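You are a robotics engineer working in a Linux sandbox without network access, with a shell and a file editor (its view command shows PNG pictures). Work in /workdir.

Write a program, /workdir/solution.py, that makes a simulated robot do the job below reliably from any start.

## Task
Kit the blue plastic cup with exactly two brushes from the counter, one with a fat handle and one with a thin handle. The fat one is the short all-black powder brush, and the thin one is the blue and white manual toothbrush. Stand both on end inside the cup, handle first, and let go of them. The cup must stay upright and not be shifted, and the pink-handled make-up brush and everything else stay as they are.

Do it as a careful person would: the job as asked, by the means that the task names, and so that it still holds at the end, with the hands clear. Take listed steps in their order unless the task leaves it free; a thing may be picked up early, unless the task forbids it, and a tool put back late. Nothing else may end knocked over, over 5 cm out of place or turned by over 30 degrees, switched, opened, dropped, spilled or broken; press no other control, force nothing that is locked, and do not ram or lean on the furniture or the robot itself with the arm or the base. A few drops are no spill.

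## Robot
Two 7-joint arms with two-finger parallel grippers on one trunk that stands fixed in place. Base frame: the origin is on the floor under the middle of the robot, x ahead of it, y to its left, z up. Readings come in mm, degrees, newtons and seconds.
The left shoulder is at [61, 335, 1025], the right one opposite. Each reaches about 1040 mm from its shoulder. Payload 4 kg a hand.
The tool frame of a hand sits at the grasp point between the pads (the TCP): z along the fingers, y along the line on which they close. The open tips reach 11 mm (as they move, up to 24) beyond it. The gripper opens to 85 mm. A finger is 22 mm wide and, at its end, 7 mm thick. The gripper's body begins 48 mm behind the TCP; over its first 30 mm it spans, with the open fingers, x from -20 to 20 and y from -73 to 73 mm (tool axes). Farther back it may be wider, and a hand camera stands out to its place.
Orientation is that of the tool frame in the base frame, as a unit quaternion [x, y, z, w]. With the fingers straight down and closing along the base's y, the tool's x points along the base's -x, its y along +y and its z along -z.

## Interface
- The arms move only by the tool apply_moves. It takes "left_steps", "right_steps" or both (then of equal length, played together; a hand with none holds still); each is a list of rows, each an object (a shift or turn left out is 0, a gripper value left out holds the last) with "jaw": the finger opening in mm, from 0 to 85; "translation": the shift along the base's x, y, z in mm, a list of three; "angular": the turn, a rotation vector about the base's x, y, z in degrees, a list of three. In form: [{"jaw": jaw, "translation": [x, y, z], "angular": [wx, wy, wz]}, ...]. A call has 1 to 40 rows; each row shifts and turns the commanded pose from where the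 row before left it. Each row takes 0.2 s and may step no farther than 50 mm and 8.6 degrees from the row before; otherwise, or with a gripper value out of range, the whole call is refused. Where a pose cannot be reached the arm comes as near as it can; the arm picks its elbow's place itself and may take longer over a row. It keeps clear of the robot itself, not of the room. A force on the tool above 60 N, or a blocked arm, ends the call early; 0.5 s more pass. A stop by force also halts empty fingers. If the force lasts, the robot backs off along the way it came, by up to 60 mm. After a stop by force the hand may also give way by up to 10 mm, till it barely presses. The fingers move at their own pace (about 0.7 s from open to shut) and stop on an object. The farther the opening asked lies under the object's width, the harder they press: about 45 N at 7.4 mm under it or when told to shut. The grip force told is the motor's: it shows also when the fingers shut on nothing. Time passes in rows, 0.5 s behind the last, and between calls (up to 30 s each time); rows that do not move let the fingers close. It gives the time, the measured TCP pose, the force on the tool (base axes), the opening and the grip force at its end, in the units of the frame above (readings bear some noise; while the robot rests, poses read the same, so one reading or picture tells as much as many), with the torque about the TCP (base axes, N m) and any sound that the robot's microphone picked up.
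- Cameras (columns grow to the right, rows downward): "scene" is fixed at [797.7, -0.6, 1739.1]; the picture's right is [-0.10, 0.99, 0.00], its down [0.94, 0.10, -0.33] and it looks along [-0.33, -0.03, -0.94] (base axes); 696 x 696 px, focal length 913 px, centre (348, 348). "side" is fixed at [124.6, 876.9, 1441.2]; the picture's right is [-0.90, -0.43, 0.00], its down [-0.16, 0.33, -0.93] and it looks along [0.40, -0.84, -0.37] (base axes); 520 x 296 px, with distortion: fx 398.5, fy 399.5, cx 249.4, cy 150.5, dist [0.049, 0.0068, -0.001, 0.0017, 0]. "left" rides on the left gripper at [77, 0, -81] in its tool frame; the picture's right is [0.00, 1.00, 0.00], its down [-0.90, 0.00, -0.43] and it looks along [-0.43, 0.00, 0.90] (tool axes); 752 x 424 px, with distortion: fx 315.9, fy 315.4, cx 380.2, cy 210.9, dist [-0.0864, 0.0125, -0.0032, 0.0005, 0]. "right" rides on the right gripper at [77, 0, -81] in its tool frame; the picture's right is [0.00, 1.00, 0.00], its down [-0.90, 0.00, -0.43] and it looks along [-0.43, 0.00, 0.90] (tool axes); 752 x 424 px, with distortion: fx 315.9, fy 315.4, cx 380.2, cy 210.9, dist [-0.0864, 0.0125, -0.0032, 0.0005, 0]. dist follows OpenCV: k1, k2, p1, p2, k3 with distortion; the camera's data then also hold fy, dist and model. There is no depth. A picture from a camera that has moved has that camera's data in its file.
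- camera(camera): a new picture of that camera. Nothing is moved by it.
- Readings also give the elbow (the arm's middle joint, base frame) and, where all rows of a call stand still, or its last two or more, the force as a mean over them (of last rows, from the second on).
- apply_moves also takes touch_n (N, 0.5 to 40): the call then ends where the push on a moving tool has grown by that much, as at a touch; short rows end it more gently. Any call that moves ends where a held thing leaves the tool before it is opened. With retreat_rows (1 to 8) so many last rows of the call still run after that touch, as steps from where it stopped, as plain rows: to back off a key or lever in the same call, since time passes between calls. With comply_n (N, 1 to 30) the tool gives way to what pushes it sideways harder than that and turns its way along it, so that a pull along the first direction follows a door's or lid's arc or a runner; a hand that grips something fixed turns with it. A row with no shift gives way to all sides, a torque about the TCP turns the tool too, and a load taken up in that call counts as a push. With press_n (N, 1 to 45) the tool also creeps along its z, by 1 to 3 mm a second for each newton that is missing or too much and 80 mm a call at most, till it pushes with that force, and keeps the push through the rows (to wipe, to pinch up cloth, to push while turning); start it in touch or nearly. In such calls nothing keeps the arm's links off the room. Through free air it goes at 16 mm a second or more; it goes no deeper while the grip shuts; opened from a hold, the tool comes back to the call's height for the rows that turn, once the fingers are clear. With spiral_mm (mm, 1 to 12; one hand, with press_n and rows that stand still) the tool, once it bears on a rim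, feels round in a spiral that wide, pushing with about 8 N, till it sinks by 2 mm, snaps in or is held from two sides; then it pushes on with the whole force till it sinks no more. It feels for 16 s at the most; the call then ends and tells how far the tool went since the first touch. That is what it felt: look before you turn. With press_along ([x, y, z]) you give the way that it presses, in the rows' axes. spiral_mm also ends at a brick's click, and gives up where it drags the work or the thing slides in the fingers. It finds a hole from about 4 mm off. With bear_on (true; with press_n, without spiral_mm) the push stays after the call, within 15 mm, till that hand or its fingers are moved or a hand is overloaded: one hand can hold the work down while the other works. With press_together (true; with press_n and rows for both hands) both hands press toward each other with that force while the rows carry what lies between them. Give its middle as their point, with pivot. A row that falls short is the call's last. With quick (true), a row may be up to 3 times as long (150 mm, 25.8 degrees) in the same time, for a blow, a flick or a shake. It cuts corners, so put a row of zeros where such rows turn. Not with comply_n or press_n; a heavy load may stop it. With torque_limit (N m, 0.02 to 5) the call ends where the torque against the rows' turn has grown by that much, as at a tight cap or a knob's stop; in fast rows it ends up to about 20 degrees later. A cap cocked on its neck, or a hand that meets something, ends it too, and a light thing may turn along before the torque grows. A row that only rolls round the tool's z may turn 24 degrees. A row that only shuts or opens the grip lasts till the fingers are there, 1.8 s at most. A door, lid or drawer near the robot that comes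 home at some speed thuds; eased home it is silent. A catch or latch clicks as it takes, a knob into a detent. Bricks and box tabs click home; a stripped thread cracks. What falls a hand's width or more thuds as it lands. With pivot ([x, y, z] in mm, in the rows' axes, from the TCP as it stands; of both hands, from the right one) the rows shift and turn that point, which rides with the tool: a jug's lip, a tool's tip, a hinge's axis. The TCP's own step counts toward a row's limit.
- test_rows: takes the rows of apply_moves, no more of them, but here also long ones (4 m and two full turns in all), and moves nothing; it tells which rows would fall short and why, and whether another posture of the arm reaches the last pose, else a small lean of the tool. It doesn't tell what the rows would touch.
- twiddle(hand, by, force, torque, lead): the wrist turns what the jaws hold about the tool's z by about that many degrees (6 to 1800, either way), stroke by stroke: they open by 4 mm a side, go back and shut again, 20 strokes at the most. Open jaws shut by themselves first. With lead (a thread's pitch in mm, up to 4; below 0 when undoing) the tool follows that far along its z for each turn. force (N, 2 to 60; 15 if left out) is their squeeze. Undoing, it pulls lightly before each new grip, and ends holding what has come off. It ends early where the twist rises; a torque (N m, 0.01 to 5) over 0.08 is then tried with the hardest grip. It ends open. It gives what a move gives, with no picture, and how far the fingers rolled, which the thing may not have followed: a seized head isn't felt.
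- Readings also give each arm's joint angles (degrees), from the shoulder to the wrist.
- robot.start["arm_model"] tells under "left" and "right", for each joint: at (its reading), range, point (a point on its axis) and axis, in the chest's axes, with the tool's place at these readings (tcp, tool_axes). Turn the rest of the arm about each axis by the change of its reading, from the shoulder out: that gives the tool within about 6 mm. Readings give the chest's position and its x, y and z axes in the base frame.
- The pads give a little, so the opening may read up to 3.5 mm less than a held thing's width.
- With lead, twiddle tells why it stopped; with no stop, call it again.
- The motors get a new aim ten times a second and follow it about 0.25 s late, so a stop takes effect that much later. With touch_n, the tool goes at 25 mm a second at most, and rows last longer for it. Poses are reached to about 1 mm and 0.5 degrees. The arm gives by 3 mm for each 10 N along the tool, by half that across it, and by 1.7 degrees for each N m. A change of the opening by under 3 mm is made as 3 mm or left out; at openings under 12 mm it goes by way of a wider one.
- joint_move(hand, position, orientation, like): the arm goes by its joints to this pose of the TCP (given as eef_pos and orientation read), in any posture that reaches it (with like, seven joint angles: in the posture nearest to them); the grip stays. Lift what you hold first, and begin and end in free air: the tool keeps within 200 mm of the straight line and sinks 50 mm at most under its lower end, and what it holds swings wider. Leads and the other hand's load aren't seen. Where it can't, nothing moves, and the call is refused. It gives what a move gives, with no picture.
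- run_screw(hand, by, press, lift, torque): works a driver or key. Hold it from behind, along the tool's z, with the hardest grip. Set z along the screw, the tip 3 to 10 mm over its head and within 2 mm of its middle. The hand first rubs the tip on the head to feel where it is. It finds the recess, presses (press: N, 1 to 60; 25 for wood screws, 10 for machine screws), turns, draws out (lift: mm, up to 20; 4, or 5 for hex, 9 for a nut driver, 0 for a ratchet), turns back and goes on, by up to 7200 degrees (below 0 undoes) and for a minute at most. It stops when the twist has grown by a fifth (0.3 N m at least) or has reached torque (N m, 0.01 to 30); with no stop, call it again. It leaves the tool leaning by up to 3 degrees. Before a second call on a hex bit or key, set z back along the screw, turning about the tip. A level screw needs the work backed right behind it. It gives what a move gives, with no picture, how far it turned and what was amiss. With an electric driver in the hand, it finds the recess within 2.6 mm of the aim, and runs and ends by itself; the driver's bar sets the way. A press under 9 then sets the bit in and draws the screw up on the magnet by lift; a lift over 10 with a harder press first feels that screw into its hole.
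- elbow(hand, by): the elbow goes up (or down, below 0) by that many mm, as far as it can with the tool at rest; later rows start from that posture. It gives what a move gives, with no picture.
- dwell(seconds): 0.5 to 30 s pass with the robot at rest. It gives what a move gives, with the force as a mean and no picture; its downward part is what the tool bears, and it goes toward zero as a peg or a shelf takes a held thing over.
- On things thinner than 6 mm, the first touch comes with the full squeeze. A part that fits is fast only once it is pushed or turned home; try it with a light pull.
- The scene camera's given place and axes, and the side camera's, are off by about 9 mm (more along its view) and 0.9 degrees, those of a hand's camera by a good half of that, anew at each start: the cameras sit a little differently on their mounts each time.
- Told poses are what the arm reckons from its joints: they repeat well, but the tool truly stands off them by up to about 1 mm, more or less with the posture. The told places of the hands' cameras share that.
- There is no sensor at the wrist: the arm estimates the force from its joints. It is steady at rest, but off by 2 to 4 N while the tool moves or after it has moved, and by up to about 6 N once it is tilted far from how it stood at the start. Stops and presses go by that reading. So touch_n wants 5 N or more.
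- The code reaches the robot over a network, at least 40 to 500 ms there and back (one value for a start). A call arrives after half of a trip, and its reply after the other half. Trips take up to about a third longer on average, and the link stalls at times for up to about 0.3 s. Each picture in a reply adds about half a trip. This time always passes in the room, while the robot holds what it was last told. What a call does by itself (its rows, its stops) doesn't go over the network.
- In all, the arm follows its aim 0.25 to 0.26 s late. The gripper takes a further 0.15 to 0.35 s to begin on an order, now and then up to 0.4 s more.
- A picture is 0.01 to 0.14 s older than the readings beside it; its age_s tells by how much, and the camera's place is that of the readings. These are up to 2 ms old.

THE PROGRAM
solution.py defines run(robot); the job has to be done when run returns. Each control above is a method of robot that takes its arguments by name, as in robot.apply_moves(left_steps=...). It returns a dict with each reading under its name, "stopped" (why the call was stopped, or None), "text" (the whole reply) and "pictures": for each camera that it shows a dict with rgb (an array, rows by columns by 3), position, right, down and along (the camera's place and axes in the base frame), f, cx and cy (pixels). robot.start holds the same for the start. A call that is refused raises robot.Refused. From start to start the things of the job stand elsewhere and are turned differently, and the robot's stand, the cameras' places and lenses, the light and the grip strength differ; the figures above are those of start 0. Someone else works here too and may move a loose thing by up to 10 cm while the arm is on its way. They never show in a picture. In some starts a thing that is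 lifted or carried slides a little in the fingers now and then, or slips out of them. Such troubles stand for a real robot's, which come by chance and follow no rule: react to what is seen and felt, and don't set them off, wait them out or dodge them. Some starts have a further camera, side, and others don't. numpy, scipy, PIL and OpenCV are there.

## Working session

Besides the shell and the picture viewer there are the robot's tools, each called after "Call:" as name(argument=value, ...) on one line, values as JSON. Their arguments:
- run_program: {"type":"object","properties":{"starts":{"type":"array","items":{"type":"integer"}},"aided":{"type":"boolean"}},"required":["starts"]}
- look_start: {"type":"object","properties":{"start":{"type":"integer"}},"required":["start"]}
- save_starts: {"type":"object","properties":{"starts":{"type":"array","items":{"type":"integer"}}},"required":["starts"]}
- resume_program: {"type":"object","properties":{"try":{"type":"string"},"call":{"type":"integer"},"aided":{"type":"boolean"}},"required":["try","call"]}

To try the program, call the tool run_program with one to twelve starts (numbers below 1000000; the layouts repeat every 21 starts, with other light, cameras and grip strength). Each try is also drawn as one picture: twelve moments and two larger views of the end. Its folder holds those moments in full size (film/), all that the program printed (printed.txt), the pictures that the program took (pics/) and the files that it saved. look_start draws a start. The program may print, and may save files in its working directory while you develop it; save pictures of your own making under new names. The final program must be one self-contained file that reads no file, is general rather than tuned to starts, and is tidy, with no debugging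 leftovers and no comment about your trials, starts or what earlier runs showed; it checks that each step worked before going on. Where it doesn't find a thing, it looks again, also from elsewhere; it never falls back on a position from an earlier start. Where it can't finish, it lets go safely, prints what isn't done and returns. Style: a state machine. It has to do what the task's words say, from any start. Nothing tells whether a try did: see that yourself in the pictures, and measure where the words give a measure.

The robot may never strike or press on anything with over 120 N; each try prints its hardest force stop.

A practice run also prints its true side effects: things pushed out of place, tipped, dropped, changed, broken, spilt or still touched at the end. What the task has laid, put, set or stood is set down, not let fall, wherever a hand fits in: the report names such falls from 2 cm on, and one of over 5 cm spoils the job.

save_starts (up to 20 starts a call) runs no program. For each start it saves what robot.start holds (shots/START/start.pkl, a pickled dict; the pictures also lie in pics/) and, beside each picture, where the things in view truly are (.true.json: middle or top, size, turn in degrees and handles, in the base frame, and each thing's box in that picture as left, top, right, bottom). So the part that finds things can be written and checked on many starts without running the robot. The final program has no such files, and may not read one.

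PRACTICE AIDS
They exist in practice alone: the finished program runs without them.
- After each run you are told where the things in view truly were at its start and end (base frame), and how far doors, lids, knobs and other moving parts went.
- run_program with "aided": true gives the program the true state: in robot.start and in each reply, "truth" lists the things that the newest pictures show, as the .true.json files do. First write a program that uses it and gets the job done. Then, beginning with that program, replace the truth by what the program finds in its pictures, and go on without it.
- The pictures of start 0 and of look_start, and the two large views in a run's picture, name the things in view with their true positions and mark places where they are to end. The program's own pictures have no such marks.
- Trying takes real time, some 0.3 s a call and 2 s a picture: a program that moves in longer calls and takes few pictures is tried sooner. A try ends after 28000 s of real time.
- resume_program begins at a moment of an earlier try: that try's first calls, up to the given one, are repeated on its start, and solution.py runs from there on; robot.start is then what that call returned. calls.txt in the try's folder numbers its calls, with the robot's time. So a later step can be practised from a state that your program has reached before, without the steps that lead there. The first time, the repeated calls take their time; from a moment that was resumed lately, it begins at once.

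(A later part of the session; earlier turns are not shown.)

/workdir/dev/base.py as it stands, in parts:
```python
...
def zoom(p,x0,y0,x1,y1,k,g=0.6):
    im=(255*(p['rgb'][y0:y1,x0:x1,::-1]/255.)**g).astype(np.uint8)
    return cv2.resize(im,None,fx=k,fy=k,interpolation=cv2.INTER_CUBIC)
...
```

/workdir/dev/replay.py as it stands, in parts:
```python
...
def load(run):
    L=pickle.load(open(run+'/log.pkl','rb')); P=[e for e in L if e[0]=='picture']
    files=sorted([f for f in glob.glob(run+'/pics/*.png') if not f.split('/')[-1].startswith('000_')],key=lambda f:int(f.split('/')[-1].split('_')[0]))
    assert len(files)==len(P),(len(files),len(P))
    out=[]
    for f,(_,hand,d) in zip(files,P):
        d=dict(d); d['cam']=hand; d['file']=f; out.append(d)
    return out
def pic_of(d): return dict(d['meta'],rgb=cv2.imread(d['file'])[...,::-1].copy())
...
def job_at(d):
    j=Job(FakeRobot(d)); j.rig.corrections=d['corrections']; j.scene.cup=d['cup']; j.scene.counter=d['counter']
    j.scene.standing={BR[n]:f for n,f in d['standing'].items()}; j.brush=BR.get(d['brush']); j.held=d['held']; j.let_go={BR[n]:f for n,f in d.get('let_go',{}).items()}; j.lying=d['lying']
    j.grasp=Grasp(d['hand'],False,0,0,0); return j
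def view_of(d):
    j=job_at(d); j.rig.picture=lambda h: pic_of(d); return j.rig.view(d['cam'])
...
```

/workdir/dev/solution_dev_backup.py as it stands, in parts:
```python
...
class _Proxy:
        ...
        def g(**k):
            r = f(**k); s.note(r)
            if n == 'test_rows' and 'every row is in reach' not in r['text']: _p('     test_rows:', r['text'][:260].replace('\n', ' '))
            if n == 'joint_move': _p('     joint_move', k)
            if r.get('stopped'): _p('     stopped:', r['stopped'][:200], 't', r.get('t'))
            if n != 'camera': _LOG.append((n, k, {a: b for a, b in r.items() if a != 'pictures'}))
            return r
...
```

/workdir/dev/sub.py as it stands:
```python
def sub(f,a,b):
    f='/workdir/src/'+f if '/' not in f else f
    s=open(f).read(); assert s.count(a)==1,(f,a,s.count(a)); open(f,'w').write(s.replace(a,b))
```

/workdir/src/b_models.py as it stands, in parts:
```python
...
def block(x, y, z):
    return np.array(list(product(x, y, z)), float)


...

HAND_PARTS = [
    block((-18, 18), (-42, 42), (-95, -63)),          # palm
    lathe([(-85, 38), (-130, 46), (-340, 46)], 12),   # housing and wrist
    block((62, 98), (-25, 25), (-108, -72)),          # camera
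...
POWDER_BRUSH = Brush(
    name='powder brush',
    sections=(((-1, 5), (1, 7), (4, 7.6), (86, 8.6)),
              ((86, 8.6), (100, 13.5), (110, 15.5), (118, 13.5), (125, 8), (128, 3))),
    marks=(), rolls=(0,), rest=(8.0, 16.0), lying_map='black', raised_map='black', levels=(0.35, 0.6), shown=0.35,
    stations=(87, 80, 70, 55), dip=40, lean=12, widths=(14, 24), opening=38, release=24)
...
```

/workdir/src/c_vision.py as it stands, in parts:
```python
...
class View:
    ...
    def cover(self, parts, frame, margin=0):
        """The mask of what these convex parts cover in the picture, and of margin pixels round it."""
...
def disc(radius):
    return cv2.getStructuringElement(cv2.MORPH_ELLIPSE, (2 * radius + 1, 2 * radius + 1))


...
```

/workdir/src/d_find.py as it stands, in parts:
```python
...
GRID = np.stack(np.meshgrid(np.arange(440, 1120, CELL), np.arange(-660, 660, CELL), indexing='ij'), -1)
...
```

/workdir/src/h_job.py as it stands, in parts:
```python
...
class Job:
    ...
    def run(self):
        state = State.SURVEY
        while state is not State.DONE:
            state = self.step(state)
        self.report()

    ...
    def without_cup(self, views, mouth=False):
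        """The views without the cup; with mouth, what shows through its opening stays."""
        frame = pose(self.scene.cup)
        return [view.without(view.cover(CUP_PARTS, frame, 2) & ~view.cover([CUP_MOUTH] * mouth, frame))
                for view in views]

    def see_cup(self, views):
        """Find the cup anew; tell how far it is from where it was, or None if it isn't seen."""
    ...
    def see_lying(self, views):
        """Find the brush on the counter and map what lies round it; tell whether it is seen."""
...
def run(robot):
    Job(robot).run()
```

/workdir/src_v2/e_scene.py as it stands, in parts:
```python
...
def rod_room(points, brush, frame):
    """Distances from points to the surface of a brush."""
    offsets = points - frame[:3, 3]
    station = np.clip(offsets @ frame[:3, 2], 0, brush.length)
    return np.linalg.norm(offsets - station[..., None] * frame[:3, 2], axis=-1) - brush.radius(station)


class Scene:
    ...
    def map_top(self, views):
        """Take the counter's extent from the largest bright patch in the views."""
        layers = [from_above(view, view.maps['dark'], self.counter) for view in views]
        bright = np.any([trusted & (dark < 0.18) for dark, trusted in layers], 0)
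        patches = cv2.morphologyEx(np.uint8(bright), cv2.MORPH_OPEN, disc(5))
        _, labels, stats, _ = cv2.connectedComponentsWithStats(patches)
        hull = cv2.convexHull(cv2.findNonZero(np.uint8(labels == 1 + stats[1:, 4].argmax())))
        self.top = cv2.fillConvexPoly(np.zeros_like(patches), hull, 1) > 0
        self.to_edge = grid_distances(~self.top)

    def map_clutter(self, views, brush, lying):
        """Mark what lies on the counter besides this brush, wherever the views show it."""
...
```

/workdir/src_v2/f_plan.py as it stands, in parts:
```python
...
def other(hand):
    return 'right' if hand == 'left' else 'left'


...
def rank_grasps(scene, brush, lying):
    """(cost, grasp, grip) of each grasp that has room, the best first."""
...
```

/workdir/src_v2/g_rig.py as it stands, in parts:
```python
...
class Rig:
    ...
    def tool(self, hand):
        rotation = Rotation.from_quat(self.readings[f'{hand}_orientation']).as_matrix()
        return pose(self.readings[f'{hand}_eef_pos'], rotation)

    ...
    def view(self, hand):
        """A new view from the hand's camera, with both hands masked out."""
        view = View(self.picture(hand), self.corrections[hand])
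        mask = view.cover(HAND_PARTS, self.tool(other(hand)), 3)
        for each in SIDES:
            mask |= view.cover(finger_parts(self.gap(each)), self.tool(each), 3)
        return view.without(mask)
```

View /workdir/runs/014_start122/film.png

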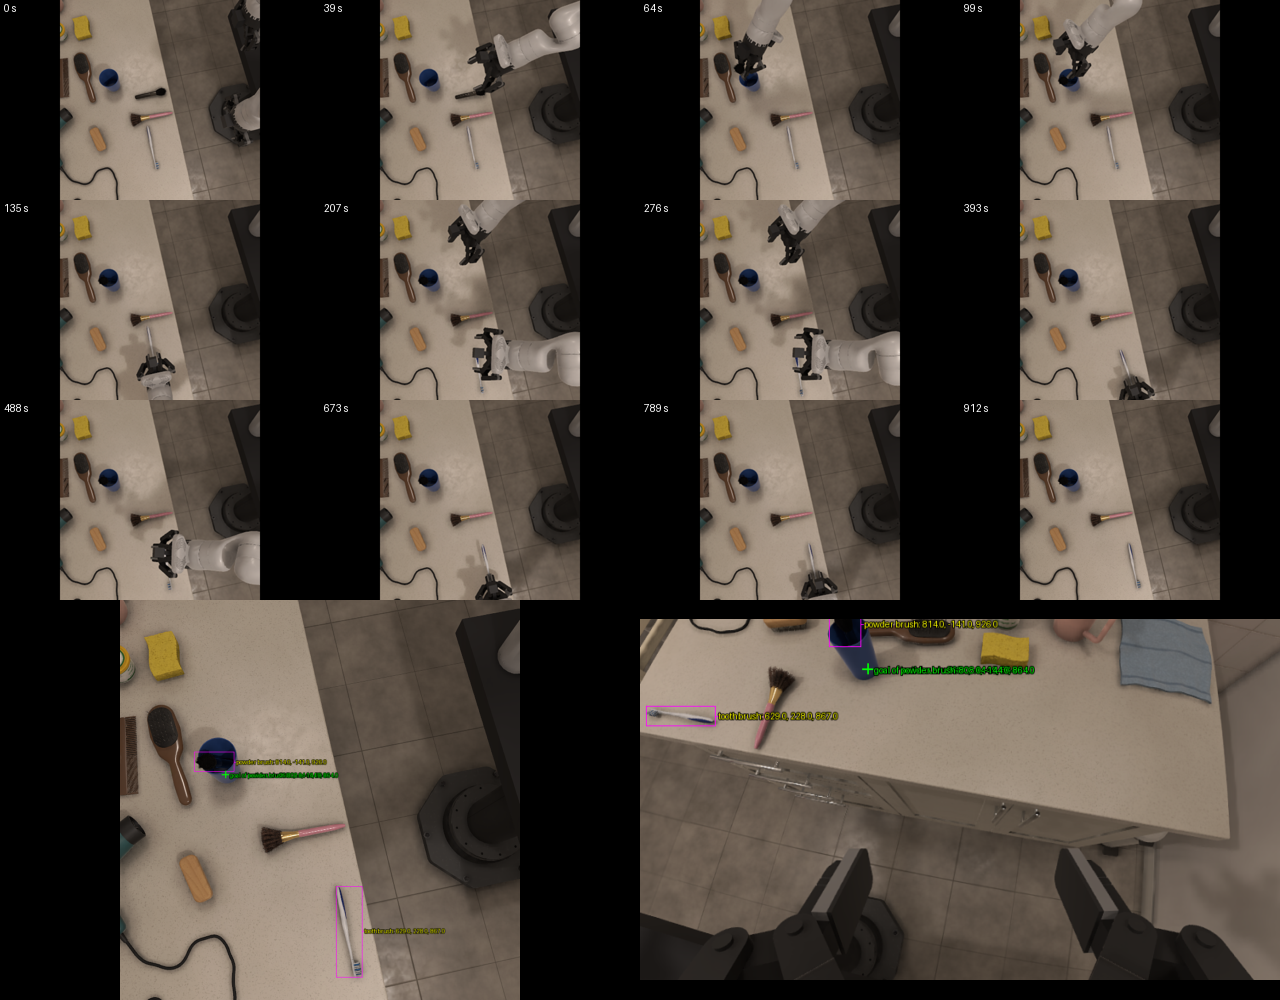

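```bash
cd /workdir && cat > dev/t23.py <<'EOF'
exec(open('/workdir/dev/replay.py').read())
def rebuild(run,upto):
    """scene as the program had it after picture upto"""
    D=load(run); j=job_at(D[upto]); sc=j.scene; first=True
    for i,d in enumerate(D[:upto+1]):
        if d['state'] not in('SURVEY','APPROACH') or len(d['corrections'])<2: continue
        if d['state']=='SURVEY' and d['cam']=='left': continue
        if d['state']=='SURVEY' and D[i-1]['cam']!='left': continue
        views=[view_of(x) for x in (D[i-1:i+1] if d['state']=='SURVEY' else [d])]
        k=job_at(d); k.scene.top,k.scene.to_edge,k.scene.taken=sc.top,sc.to_edge,sc.taken
        k.brush=k.brush or POWDER_BRUSH
        k.see_cup(views)
        if first: k.scene.map_top(views); first=False
        ok=k.see_lying(views); sc=k.scene; j=k
    return D,j
def top_image(j):
    sc=j.scene; im=np.zeros((*sc.top.shape,3),np.uint8); im[sc.top]=(200,200,200); im[sc.taken]=(0,0,200)
    cells=np.dstack([GRID,np.full(sc.top.shape,sc.counter+7)])
    im[rod_room(cells,j.brush,j.lying)<0.5]=(0,160,0); im[np.linalg.norm(GRID-sc.cup[:2],axis=2)<36]=(255,0,0)
    return cv2.resize(im[::-1,::-1],None,fx=1.5,fy=1.5,interpolation=cv2.INTER_NEAREST)
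if __name__=='__main__':
    D,j=rebuild('runs/014_start136',24); print(len(rank_grasps(j.scene,j.brush,j.lying)), [g[1] for g in rank_grasps(j.scene,j.brush,j.lying)[:3]])
    a=top_image(j)
    b=cv2.imread(D[24]['file']); c=cv2.imread(load('runs/014_start128')[23]['file'])
    W=1504; out=np.zeros((424+a.shape[0],W,3),np.uint8); out[:424]=np.hstack([b,c]); out[424:,:a.shape[1]]=a
    cv2.imwrite('view/m.png',out)
EOF
python3 dev/t23.py
```

```text
92 [Grasp(hand='right', backward=True, station=128, dip=48, skew=0), Grasp(hand='right', backward=True, station=135, dip=48, skew=0), Grasp(hand='right', backward=True, station=128, dip=48, skew=-10)]
```

View /workdir/view/m.png

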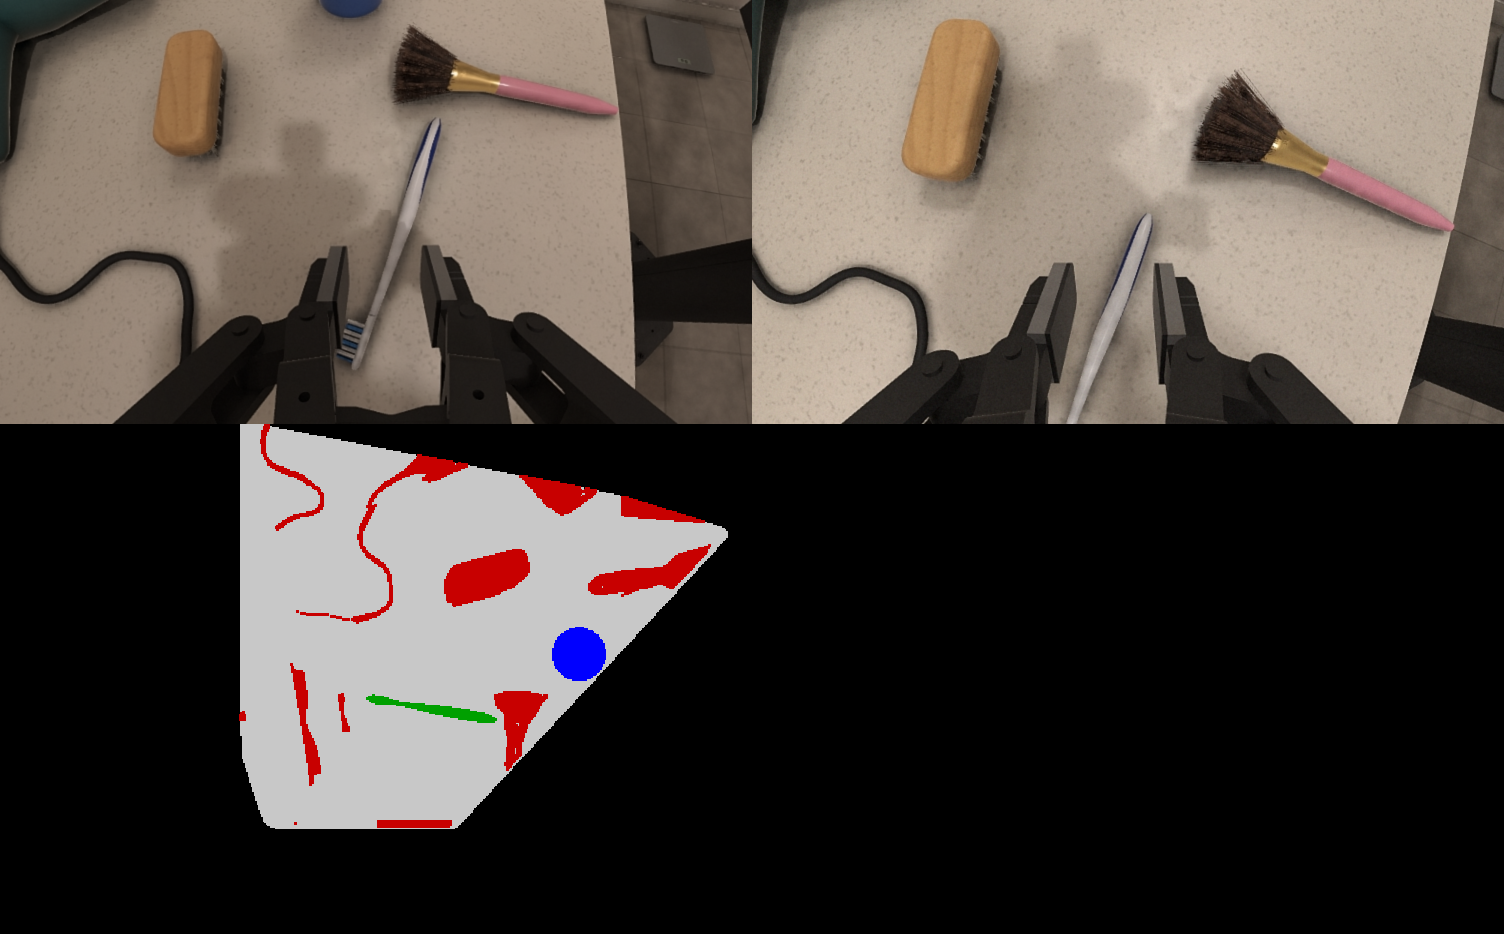

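```bash
cd /workdir && cat > dev/t24.py <<'EOF'
exec(open('/workdir/dev/t23.py').read().split("if __name__")[0])
from multiprocessing import Pool
def one(run):
    D=load(run); views=[view_of(D[4]),view_of(D[5])]; j=job_at(D[6]); j.brush=POWDER_BRUSH
    j.scene.map_top(views); j.scene.map_clutter(j.without_cup(views),j.brush,j.lying)
    im=cv2.resize(top_image(j),None,fx=1/3,fy=1/3,interpolation=cv2.INTER_AREA)
    cv2.putText(im,run[-3:],(3,14),0,0.5,(0,255,255)); return im
if __name__=='__main__':
    with Pool(2) as p: ims=p.map(one,sys.argv[1:])
    while len(ims)%5: ims.append(ims[0]*0)
    cv2.imwrite('view/m.png',np.vstack([np.hstack(ims[k:k+5]) for k in range(0,len(ims),5)]))
    D=load('runs/014_start136'); o=[]
    for i in(4,5,23,24):
        v=view_of(D[i]); im=zoom(pic_of(D[i]),0,0,752,424,1); im[v.clear<0.5]=im[v.clear<0.5]*0.5+(0,0,120); o.append(im)
    cv2.imwrite('view/n.png',np.vstack([np.hstack(o[:2]),np.hstack(o[2:])]))
EOF
python3 dev/t24.py runs/012_* runs/014_*
```

```text
(no output)
```

View /workdir/view/m.png

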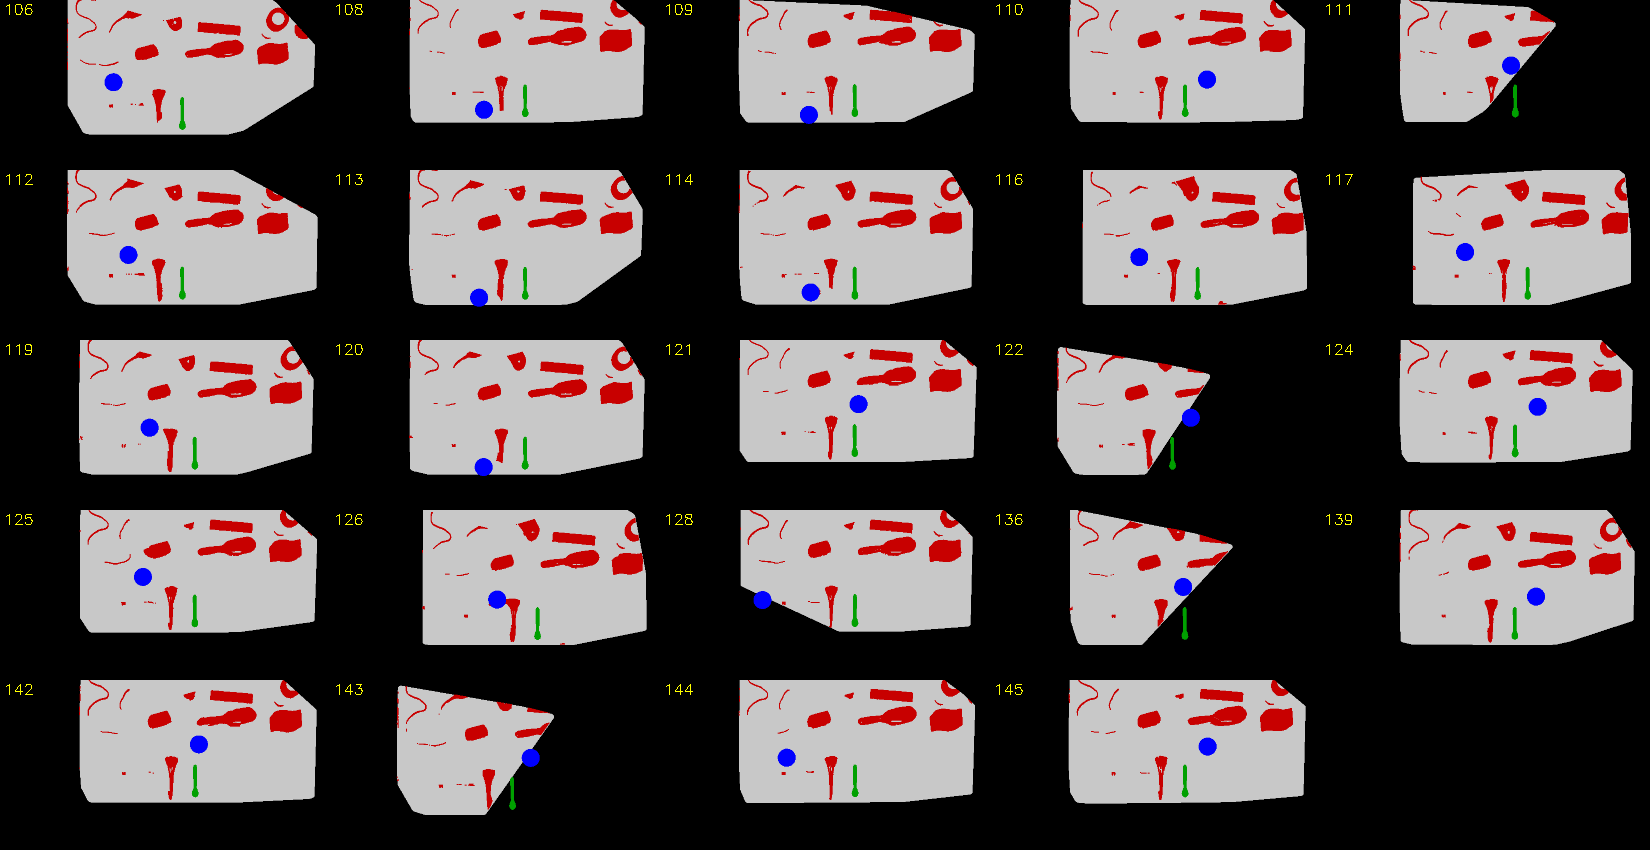

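View /workdir/view/n.png

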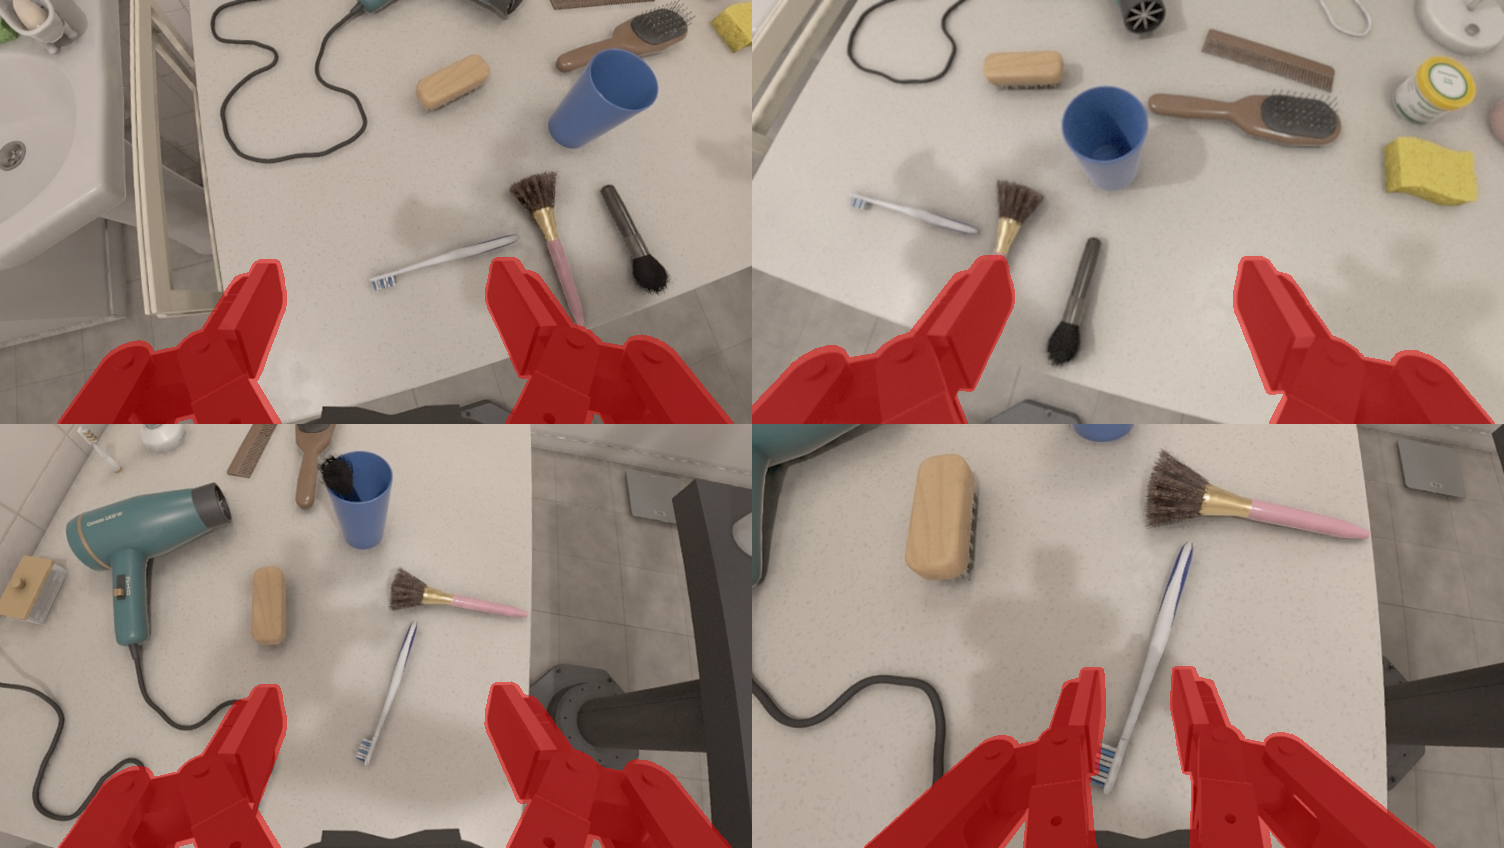

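```bash
cd /workdir && python3 - <<'EOF'
exec(open('dev/sub.py').read())
# counter extent
sub('e_scene.py','''        """Take the counter's extent from the largest bright patch in the views."""''','''        """Take the counter's extent from the largest group of bright patches in the views."""''')
sub('e_scene.py','''        _, labels, stats, _ = cv2.connectedComponentsWithStats(patches)
        hull = cv2.convexHull(cv2.findNonZero(np.uint8(labels == 1 + stats[1:, 4].argmax())))
''','''        _, labels, stats, _ = cv2.connectedComponentsWithStats(cv2.dilate(patches, disc(15)))
        hull = cv2.convexHull(cv2.findNonZero(patches * (labels == 1 + stats[1:, 4].argmax())))
''')
# own palm
sub('g_rig.py','''        mask = view.cover(HAND_PARTS, self.tool(other(hand)), 3)
''','''        mask = view.cover(HAND_PARTS, self.tool(other(hand)), 3) | view.cover([PALM], self.tool(hand), 6)
''')
sub('b_models.py','''HAND_PARTS = [
    block((-18, 18), (-42, 42), (-95, -63)),          # palm
''','''PALM = block((-18, 18), (-42, 42), (-95, -63))
HAND_PARTS = [
    PALM,
''')
EOF
python3 dev/t24.py runs/012_* runs/014_*; python3 - <<'EOF'
import cv2,numpy as np
a=cv2.imread('/workdir/view/m.png'); b=cv2.imread('/workdir/view/n.png')
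b=np.vstack([b[324:424],b[748:]]); o=np.zeros((a.shape[0]+b.shape[0],a.shape[1],3),np.uint8); o[:a.shape[0]]=a; o[a.shape[0]:,:b.shape[1]]=b; cv2.imwrite('/workdir/view/m.png',o)
EOF
```

```text
(no output)
```

View /workdir/view/m.png

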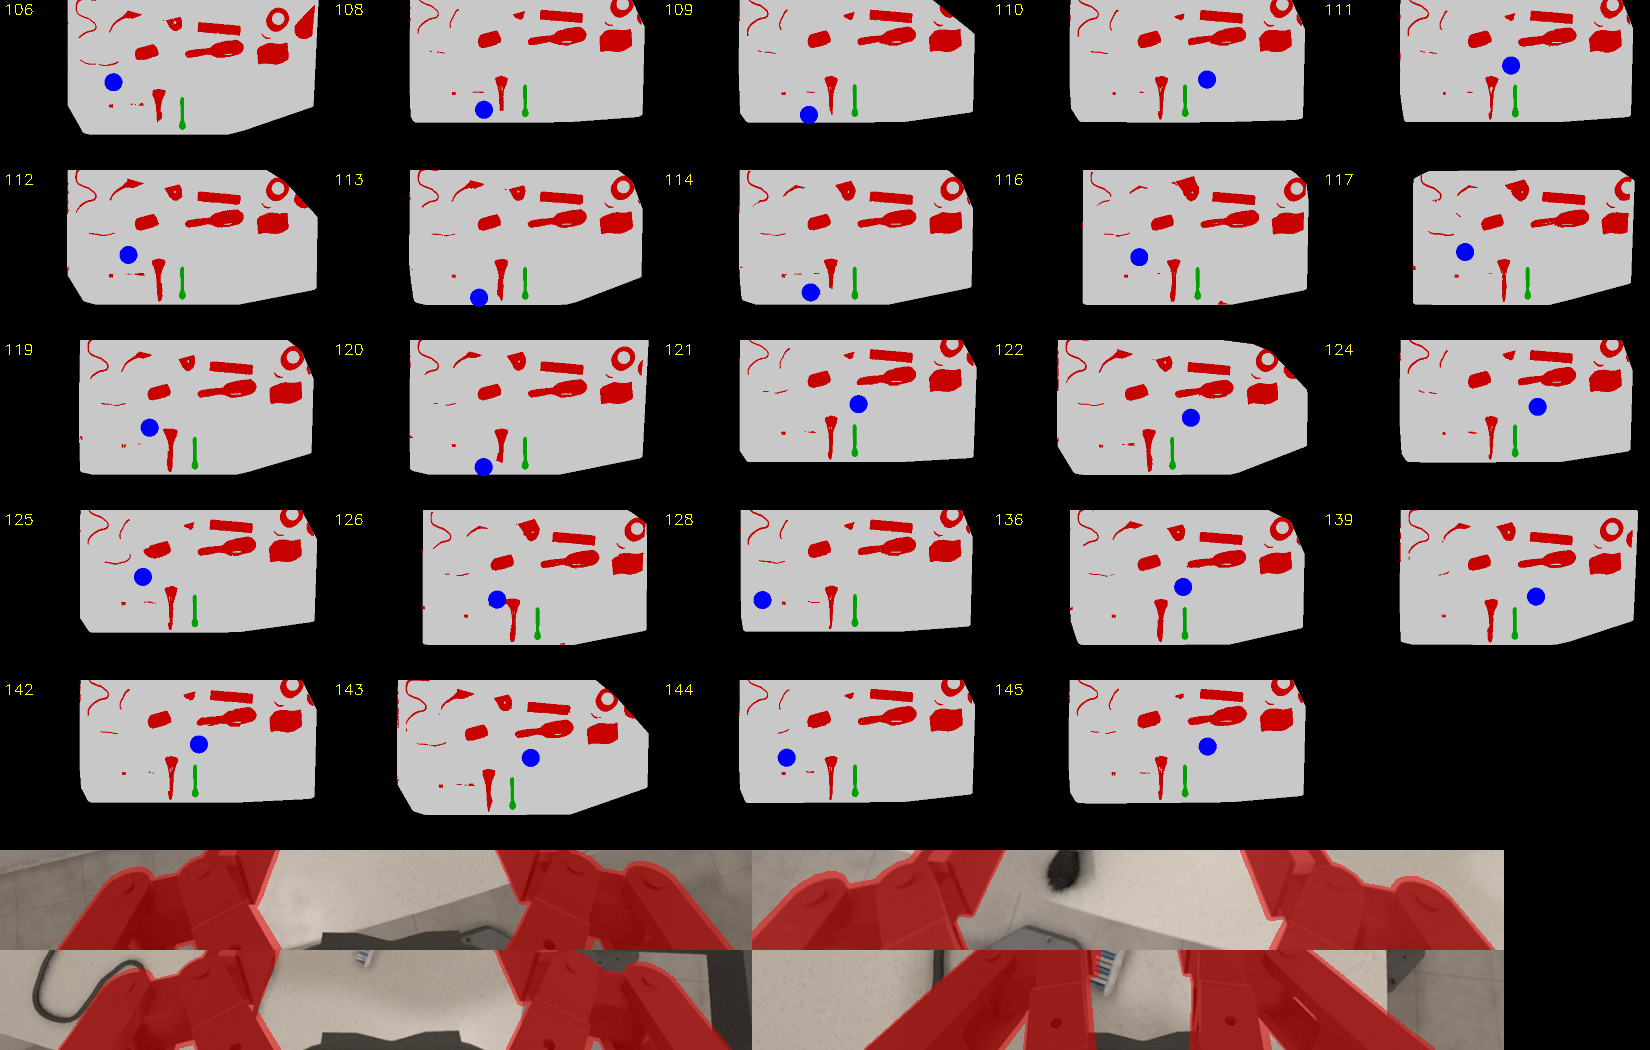

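```bash
cd /workdir && python3 - <<'EOF'
exec(open('dev/sub.py').read())
sub('b_models.py','''PALM = block((-18, 18), (-42, 42), (-95, -63))
HAND_PARTS = [
    PALM,
''','''PALM = block((-20, 20), (-15, 15), (-63, -48))
HAND_PARTS = [
    PALM,
    block((-18, 18), (-42, 42), (-95, -63)),          # the fingers' base
''')
EOF
cat > dev/t25.py <<'EOF'
exec(open('/workdir/dev/replay.py').read())
o=[]
for run in sys.argv[1:]:
    D=load(run)
    for i in(4,5):
        v=view_of(D[i]); im=zoom(pic_of(D[i]),0,0,752,424,1,0.45); im[v.clear<0.5]=im[v.clear<0.5]*0.8+(0,0,50); o.append(im[354:,246:516])
while len(o)%6: o.append(o[0]*0)
cv2.imwrite('view/m.png',np.vstack([np.hstack(o[k:k+6]) for k in range(0,len(o),6)]))
EOF
python3 dev/t25.py runs/012_* runs/014_*
```

```text
(no output)
```

View /workdir/view/m.png

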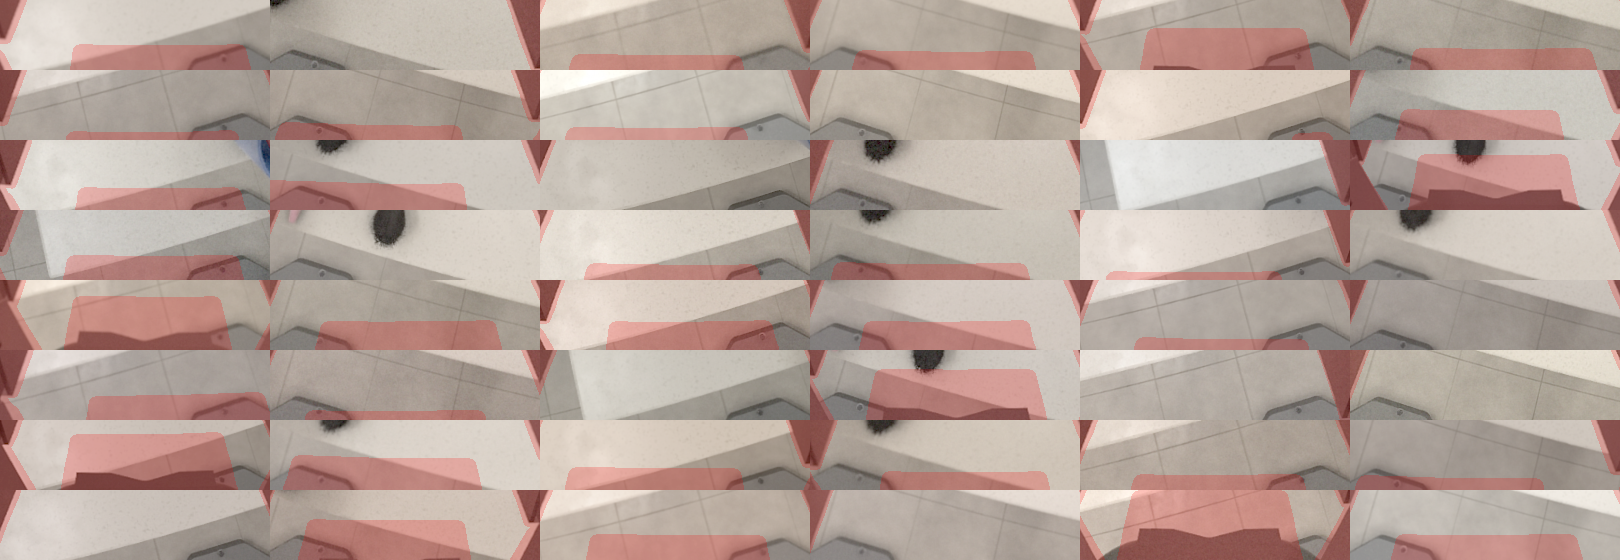

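```bash
cd /workdir && ls && wc -l src/*.py && cat dev/build.sh && cat src/a_geometry.py src/b_models.py
```

```text
__pycache__
dev
pics
runs
shots
solution.py
src
src_v1
src_v2
start0
view
   89 src/a_geometry.py
  145 src/b_models.py
  166 src/c_vision.py
  159 src/d_find.py
   85 src/e_scene.py
  216 src/f_plan.py
  133 src/g_rig.py
  421 src/h_job.py
 1414 total
#!/bin/sh
cd /workdir
if [ "$1" = final ]; then cat src/*.py > solution.py; else cat src/*.py dev/wrap.py > solution.py; fi
python3 -m py_compile solution.py && wc -l solution.py
"""Stand the powder brush and the toothbrush, handle first, in the blue cup.

Lengths are in mm and angles in degrees, in the robot's base frame. A pose is a
4 x 4 matrix. A brush's frame has its origin at the end of the handle (the foot)
and its z towards the bristles; the cup's frame sits under the middle of its base.
"""
from collections import Counter, namedtuple
from copy import copy
from dataclasses import dataclass
from enum import Enum, auto
from functools import lru_cache
from itertools import islice, product

import cv2
import numpy as np
from scipy.spatial import ConvexHull
from scipy.spatial.transform import Rotation

UP = np.array([0.0, 0.0, 1.0])


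# ---------------------------------------------------------------- geometry

def unit(vector):
    return vector / (np.linalg.norm(vector, axis=-1, keepdims=True) + 1e-12)


def heading(azimuth):
    return np.array([np.cos(np.radians(azimuth)), np.sin(np.radians(azimuth)), 0.0])


def azimuth_of(vector):
    return float(np.degrees(np.arctan2(vector[1], vector[0])))


def turn(rotation_vector):
    return cv2.Rodrigues(np.radians(np.asarray(rotation_vector, float)))[0]


def turn_between(a, b):
    """The least rotation vector that takes direction a to direction b."""
    axis = np.cross(a, b)
    return unit(axis) * np.degrees(np.arctan2(np.linalg.norm(axis), a @ b))


def pose(position=(0, 0, 0), rotation=np.eye(3)):
    result = np.zeros((*np.shape(position)[:-1], 4, 4))
    result[..., :3, :3], result[..., :3, 3], result[..., 3, 3] = rotation, position, 1
    return result


def moved(frame, points):
    return np.asarray(points) @ frame[:3, :3].T + frame[:3, 3]


def spread(frames, points):
    """The same points, carried by each of several poses."""
    frames = np.asarray(frames, np.float32)
    return points @ frames[..., :3, :3].swapaxes(-1, -2) + frames[..., None, :3, 3]


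def shifted(frame, shift):
    return pose(frame[..., :3, 3] + shift, frame[..., :3, :3])


def distance(a, b):
    return float(np.linalg.norm(a - b))


def turned(frame, pivot, rotation_vector):
    rotation = turn(rotation_vector)
    return pose(pivot - rotation @ pivot, rotation) @ frame


def rolled(frame, angle):
    return frame @ pose(rotation=turn(UP * angle))


def lattice(radius, spacing):
    """Evenly spaced points in a circle round the origin."""
    steps = spacing * np.arange(-(radius // spacing), radius // spacing + 1)
    return [point for point in product(steps, steps) if np.hypot(*point) < radius]


def pointing(azimuth, dip):
    """Tool axes for fingers that point dip degrees under level, with the camera on top."""
    return turn([0, 0, azimuth]) @ turn([0, 90 + dip, 0]) @ turn([0, 0, 180])


# ---------------------------------------------------------------- shapes

def lathe(profile, sides=24):
    """Corner points of a convex part, from its rings: (z, radius) or (z, radius along x, radius along y)."""
    angles = np.linspace(0, 2 * np.pi, sides, endpoint=False)
    return np.array([[r[0] * np.cos(a), r[-1] * np.sin(a), z] for z, *r in profile for a in angles])


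def block(x, y, z):
    return np.array(list(product(x, y, z)), float)


def link(start, end, radius, half_width):
    """Corner points of a gripper link between two pins, given as (y, z)."""
    angles = np.linspace(0, 2 * np.pi, 16, endpoint=False)
    return np.array([[x, y + radius * np.cos(a), z + radius * np.sin(a)]
                     for x in (-half_width, half_width) for y, z in (start, end) for a in angles])


def tip_reach(gap):
    """How far the finger tips stand beyond the TCP at this opening."""
    return np.sqrt(57.5 ** 2 - (gap / 2 - 5.7) ** 2) - 33.0


def finger_parts(gap):
    """Convex parts of both fingers, in the tool frame. The first ten show in the hand's camera."""
    face, tip = gap / 2 + 0.15, tip_reach(gap) - 0.7
    inner_pin, outer_pin, root = (face + 8.1, tip - 44.6), (face + 25.8, tip - 50.7), (13.2, -77.5)
    crank = np.radians(33.2) - np.arcsin((gap / 2 - 5.7) / 57.5)
    knuckle = (30.6 + 31.7 * np.cos(crank), -83.5 + 31.7 * np.sin(crank))
    pad_rim = ((10.9, 37.4), (10.9, 4.4), (9.6, 1.3), (6.5, 0))
    bone_rim = ((6, 5), (13.4, 8.3), (6, 44), (13.4, 44))
    finger = [
        np.array([[side * x, y, tip - back] for x, back in pad_rim
                  for side in (-1, 1) for y in (face, face + 6.6)]),
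        np.array([[x, face + y, tip - back] for y, back in bone_rim for x in (-7.2, 7.2)]),
        link(inner_pin, outer_pin, 6.8, 6),
        link(inner_pin, root, 6.1, 11.5),
        link(outer_pin, knuckle, 5.8, 12.2),
        link(np.average([inner_pin, root], 0, (0.55, 0.45)), root, 6, 19.5),
        link(knuckle, (30.6, -83.5), 7, 7),
    ]
    return [part * (1, side, 1) for part in finger for side in (1, -1)]


PALM = block((-20, 20), (-15, 15), (-63, -48))
HAND_PARTS = [
    PALM,
    block((-18, 18), (-42, 42), (-95, -63)),          # the fingers' base
    lathe([(-85, 38), (-130, 46), (-340, 46)], 12),   # housing and wrist
    block((62, 98), (-25, 25), (-108, -72)),          # camera
    block((35, 75), (-7, 7), (-122, -90)),            # its bracket
    block((35, 82), (-45, 45), (-168, -140)),         # sensor housing behind the camera
    block((-56, -33), (-18, 18), (-125, -81)),        # box opposite the camera
]


def pad_corners(gap):
    """Both pads as plain blocks, which is how they meet things."""
    return [block((-11, 11), (side * gap / 2, side * (gap / 2 + 7)), (tip_reach(gap) - 37.5, tip_reach(gap)))
            for side in (1, -1)]


@lru_cache(maxsize=None)
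def hand_points(gap):
    """Points on the hand's surface in the tool frame, dense at the tips and sparse at the wrist."""
    points = []
    for part in pad_corners(gap) + finger_parts(gap)[2:] + HAND_PARTS:
        for a, b, c in part[ConvexHull(part).simplices]:
            steps = int(max(np.linalg.norm(b - a), np.linalg.norm(c - a)) / 4) + 1
            i, j = np.tril_indices(steps + 1)
            points.append(a + np.outer(i - j, b - a) / steps + np.outer(j, c - a) / steps)
    points = np.vstack(points)
    spacing = np.select([points[:, 2] > z for z in (-30, -90, -170)], (4, 9, 18), 36)[:, None]
    cells = np.hstack([np.floor(points / spacing), spacing])
    outermost = np.argsort(-np.linalg.norm(points[:, :2], axis=1))
    kept = outermost[np.unique(cells[outermost], axis=0, return_index=True)[1]]
    return np.vstack([points[kept], *pad_corners(gap)]).astype(np.float32)


CAMERA_IN_TOOL = pose((76.7, 0.3, -81.2), turn([0, -25.5, 0]) @ turn([0, 0, 90]))

CUP_HEIGHT, CUP_FLOOR, CUP_WALL = 100.0, 4.0, 3.0
CUP_BASE_RADIUS, CUP_RIM_RADIUS = 27.7, 36.0
CUP_PARTS = [lathe([(-1, CUP_BASE_RADIUS - 2), (2, CUP_BASE_RADIUS), (CUP_HEIGHT, CUP_RIM_RADIUS)], 60)]
CUP_MOUTH = lathe([(CUP_HEIGHT, CUP_RIM_RADIUS - CUP_WALL)], 60)


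@dataclass(eq=False)
class Brush:
    """What is known of one kind of brush, and how it is best held."""
    name: str
    sections: tuple      # the rings of its convex parts, from the foot on
    marks: tuple         # coloured patches on two opposite sides: map, the axis they face along, corners
    rolls: tuple         # turns about its axis in which it may lie, and that look different
    rest: tuple          # height of its axis over the counter at the foot and at the tip
    lying_map: str       # the picture map in which it stands out on the counter
    raised_map: str      # the same against any background
    levels: tuple        # the least that its handle and its head read in lying_map
    shown: float         # the least share of its outline that shows when it stands in the cup
    stations: tuple      # how far from the foot the pads may end, best first
    dip: float           # best slope of the fingers as they take it
    lean: float          # best lean away from the hand as it is let go in the cup
    widths: tuple        # range of the finger gap while it is held
    opening: float       # finger gap for taking it
    release: float       # finger gap for letting go in the cup

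    def __post_init__(self):
        self.parts = [lathe(section, 16) for section in self.sections]
        self.profile = np.vstack(self.sections).T[:2]
        self.length = self.profile[0, -1]
        stations = np.linspace(0, self.length, 36)
        self.spine, self.radii = np.outer(stations, UP), self.radius(stations)

    def radius(self, station):
        return np.interp(station, *self.profile)

    def lying(self, middle, azimuth, counter, roll=0):
        """Its pose on the counter, with the bristles towards azimuth."""
        foot = np.array([middle[0], middle[1], counter + self.rest[0]]) - heading(azimuth) * self.length / 2
        rise = np.degrees((self.rest[1] - self.rest[0]) / self.length)
        return pose(foot, turn(UP * azimuth) @ turn([0, 90 - rise, 0]) @ turn(UP * roll))


POWDER_BRUSH = Brush(
    name='powder brush',
    sections=(((-1, 5), (1, 7), (4, 7.6), (86, 8.6)),
              ((86, 8.6), (100, 13.5), (110, 15.5), (118, 13.5), (125, 8), (128, 3))),
    marks=(), rolls=(0,), rest=(8.0, 16.0), lying_map='black', raised_map='black', levels=(0.35, 0.6), shown=0.35,
    stations=(87, 80, 70, 55), dip=40, lean=12, widths=(14, 24), opening=38, release=24)
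TOOTHBRUSH = Brush(
    name='toothbrush',
    sections=(((-1, 1.5, 1.2), (5, 4.4, 3.8), (15, 6.1, 4.9), (35, 6.8, 5.4), (62, 6.6, 5.5), (82, 5.8, 5.0),
               (102, 4.3, 4.0), (122, 2.8, 2.9)),
              ((122, 2.8, 2.9), (134, 2.7, 2.5)),
              ((134, 2.7, 2.5), (150, 5.1, 2.3), (160, 5.7, 2.2), (168, 4.9, 2.1), (173, 1.8, 1.5))),
    marks=(('dark', 1, lathe(((2, 0.5), (10, 3.3), (24, 4.8), (38, 4.4), (52, 2.6), (64, 0.5)), 2) + (0, 4.3, 0)),
           ('blue', 0, block([4.5], (2.5, 13.3), (150.8, 154))),
           ('blue', 0, block([4.5], (2.5, 13.3), (159.7, 162.8))),
           ('blue', 0, block([3.0], (2.5, 13.3), (168.6, 170.8)))),
    rolls=(0, 90, 180, 270), rest=(6.5, 6.5), lying_map='blue', raised_map='colour', levels=(0.1, 0.6), shown=0.48,
    stations=(128, 135, 118, 95, 70, 50), dip=48, lean=4, widths=(2.5, 17), opening=27, release=20)
BRUSHES = (POWDER_BRUSH, TOOTHBRUSH)
```

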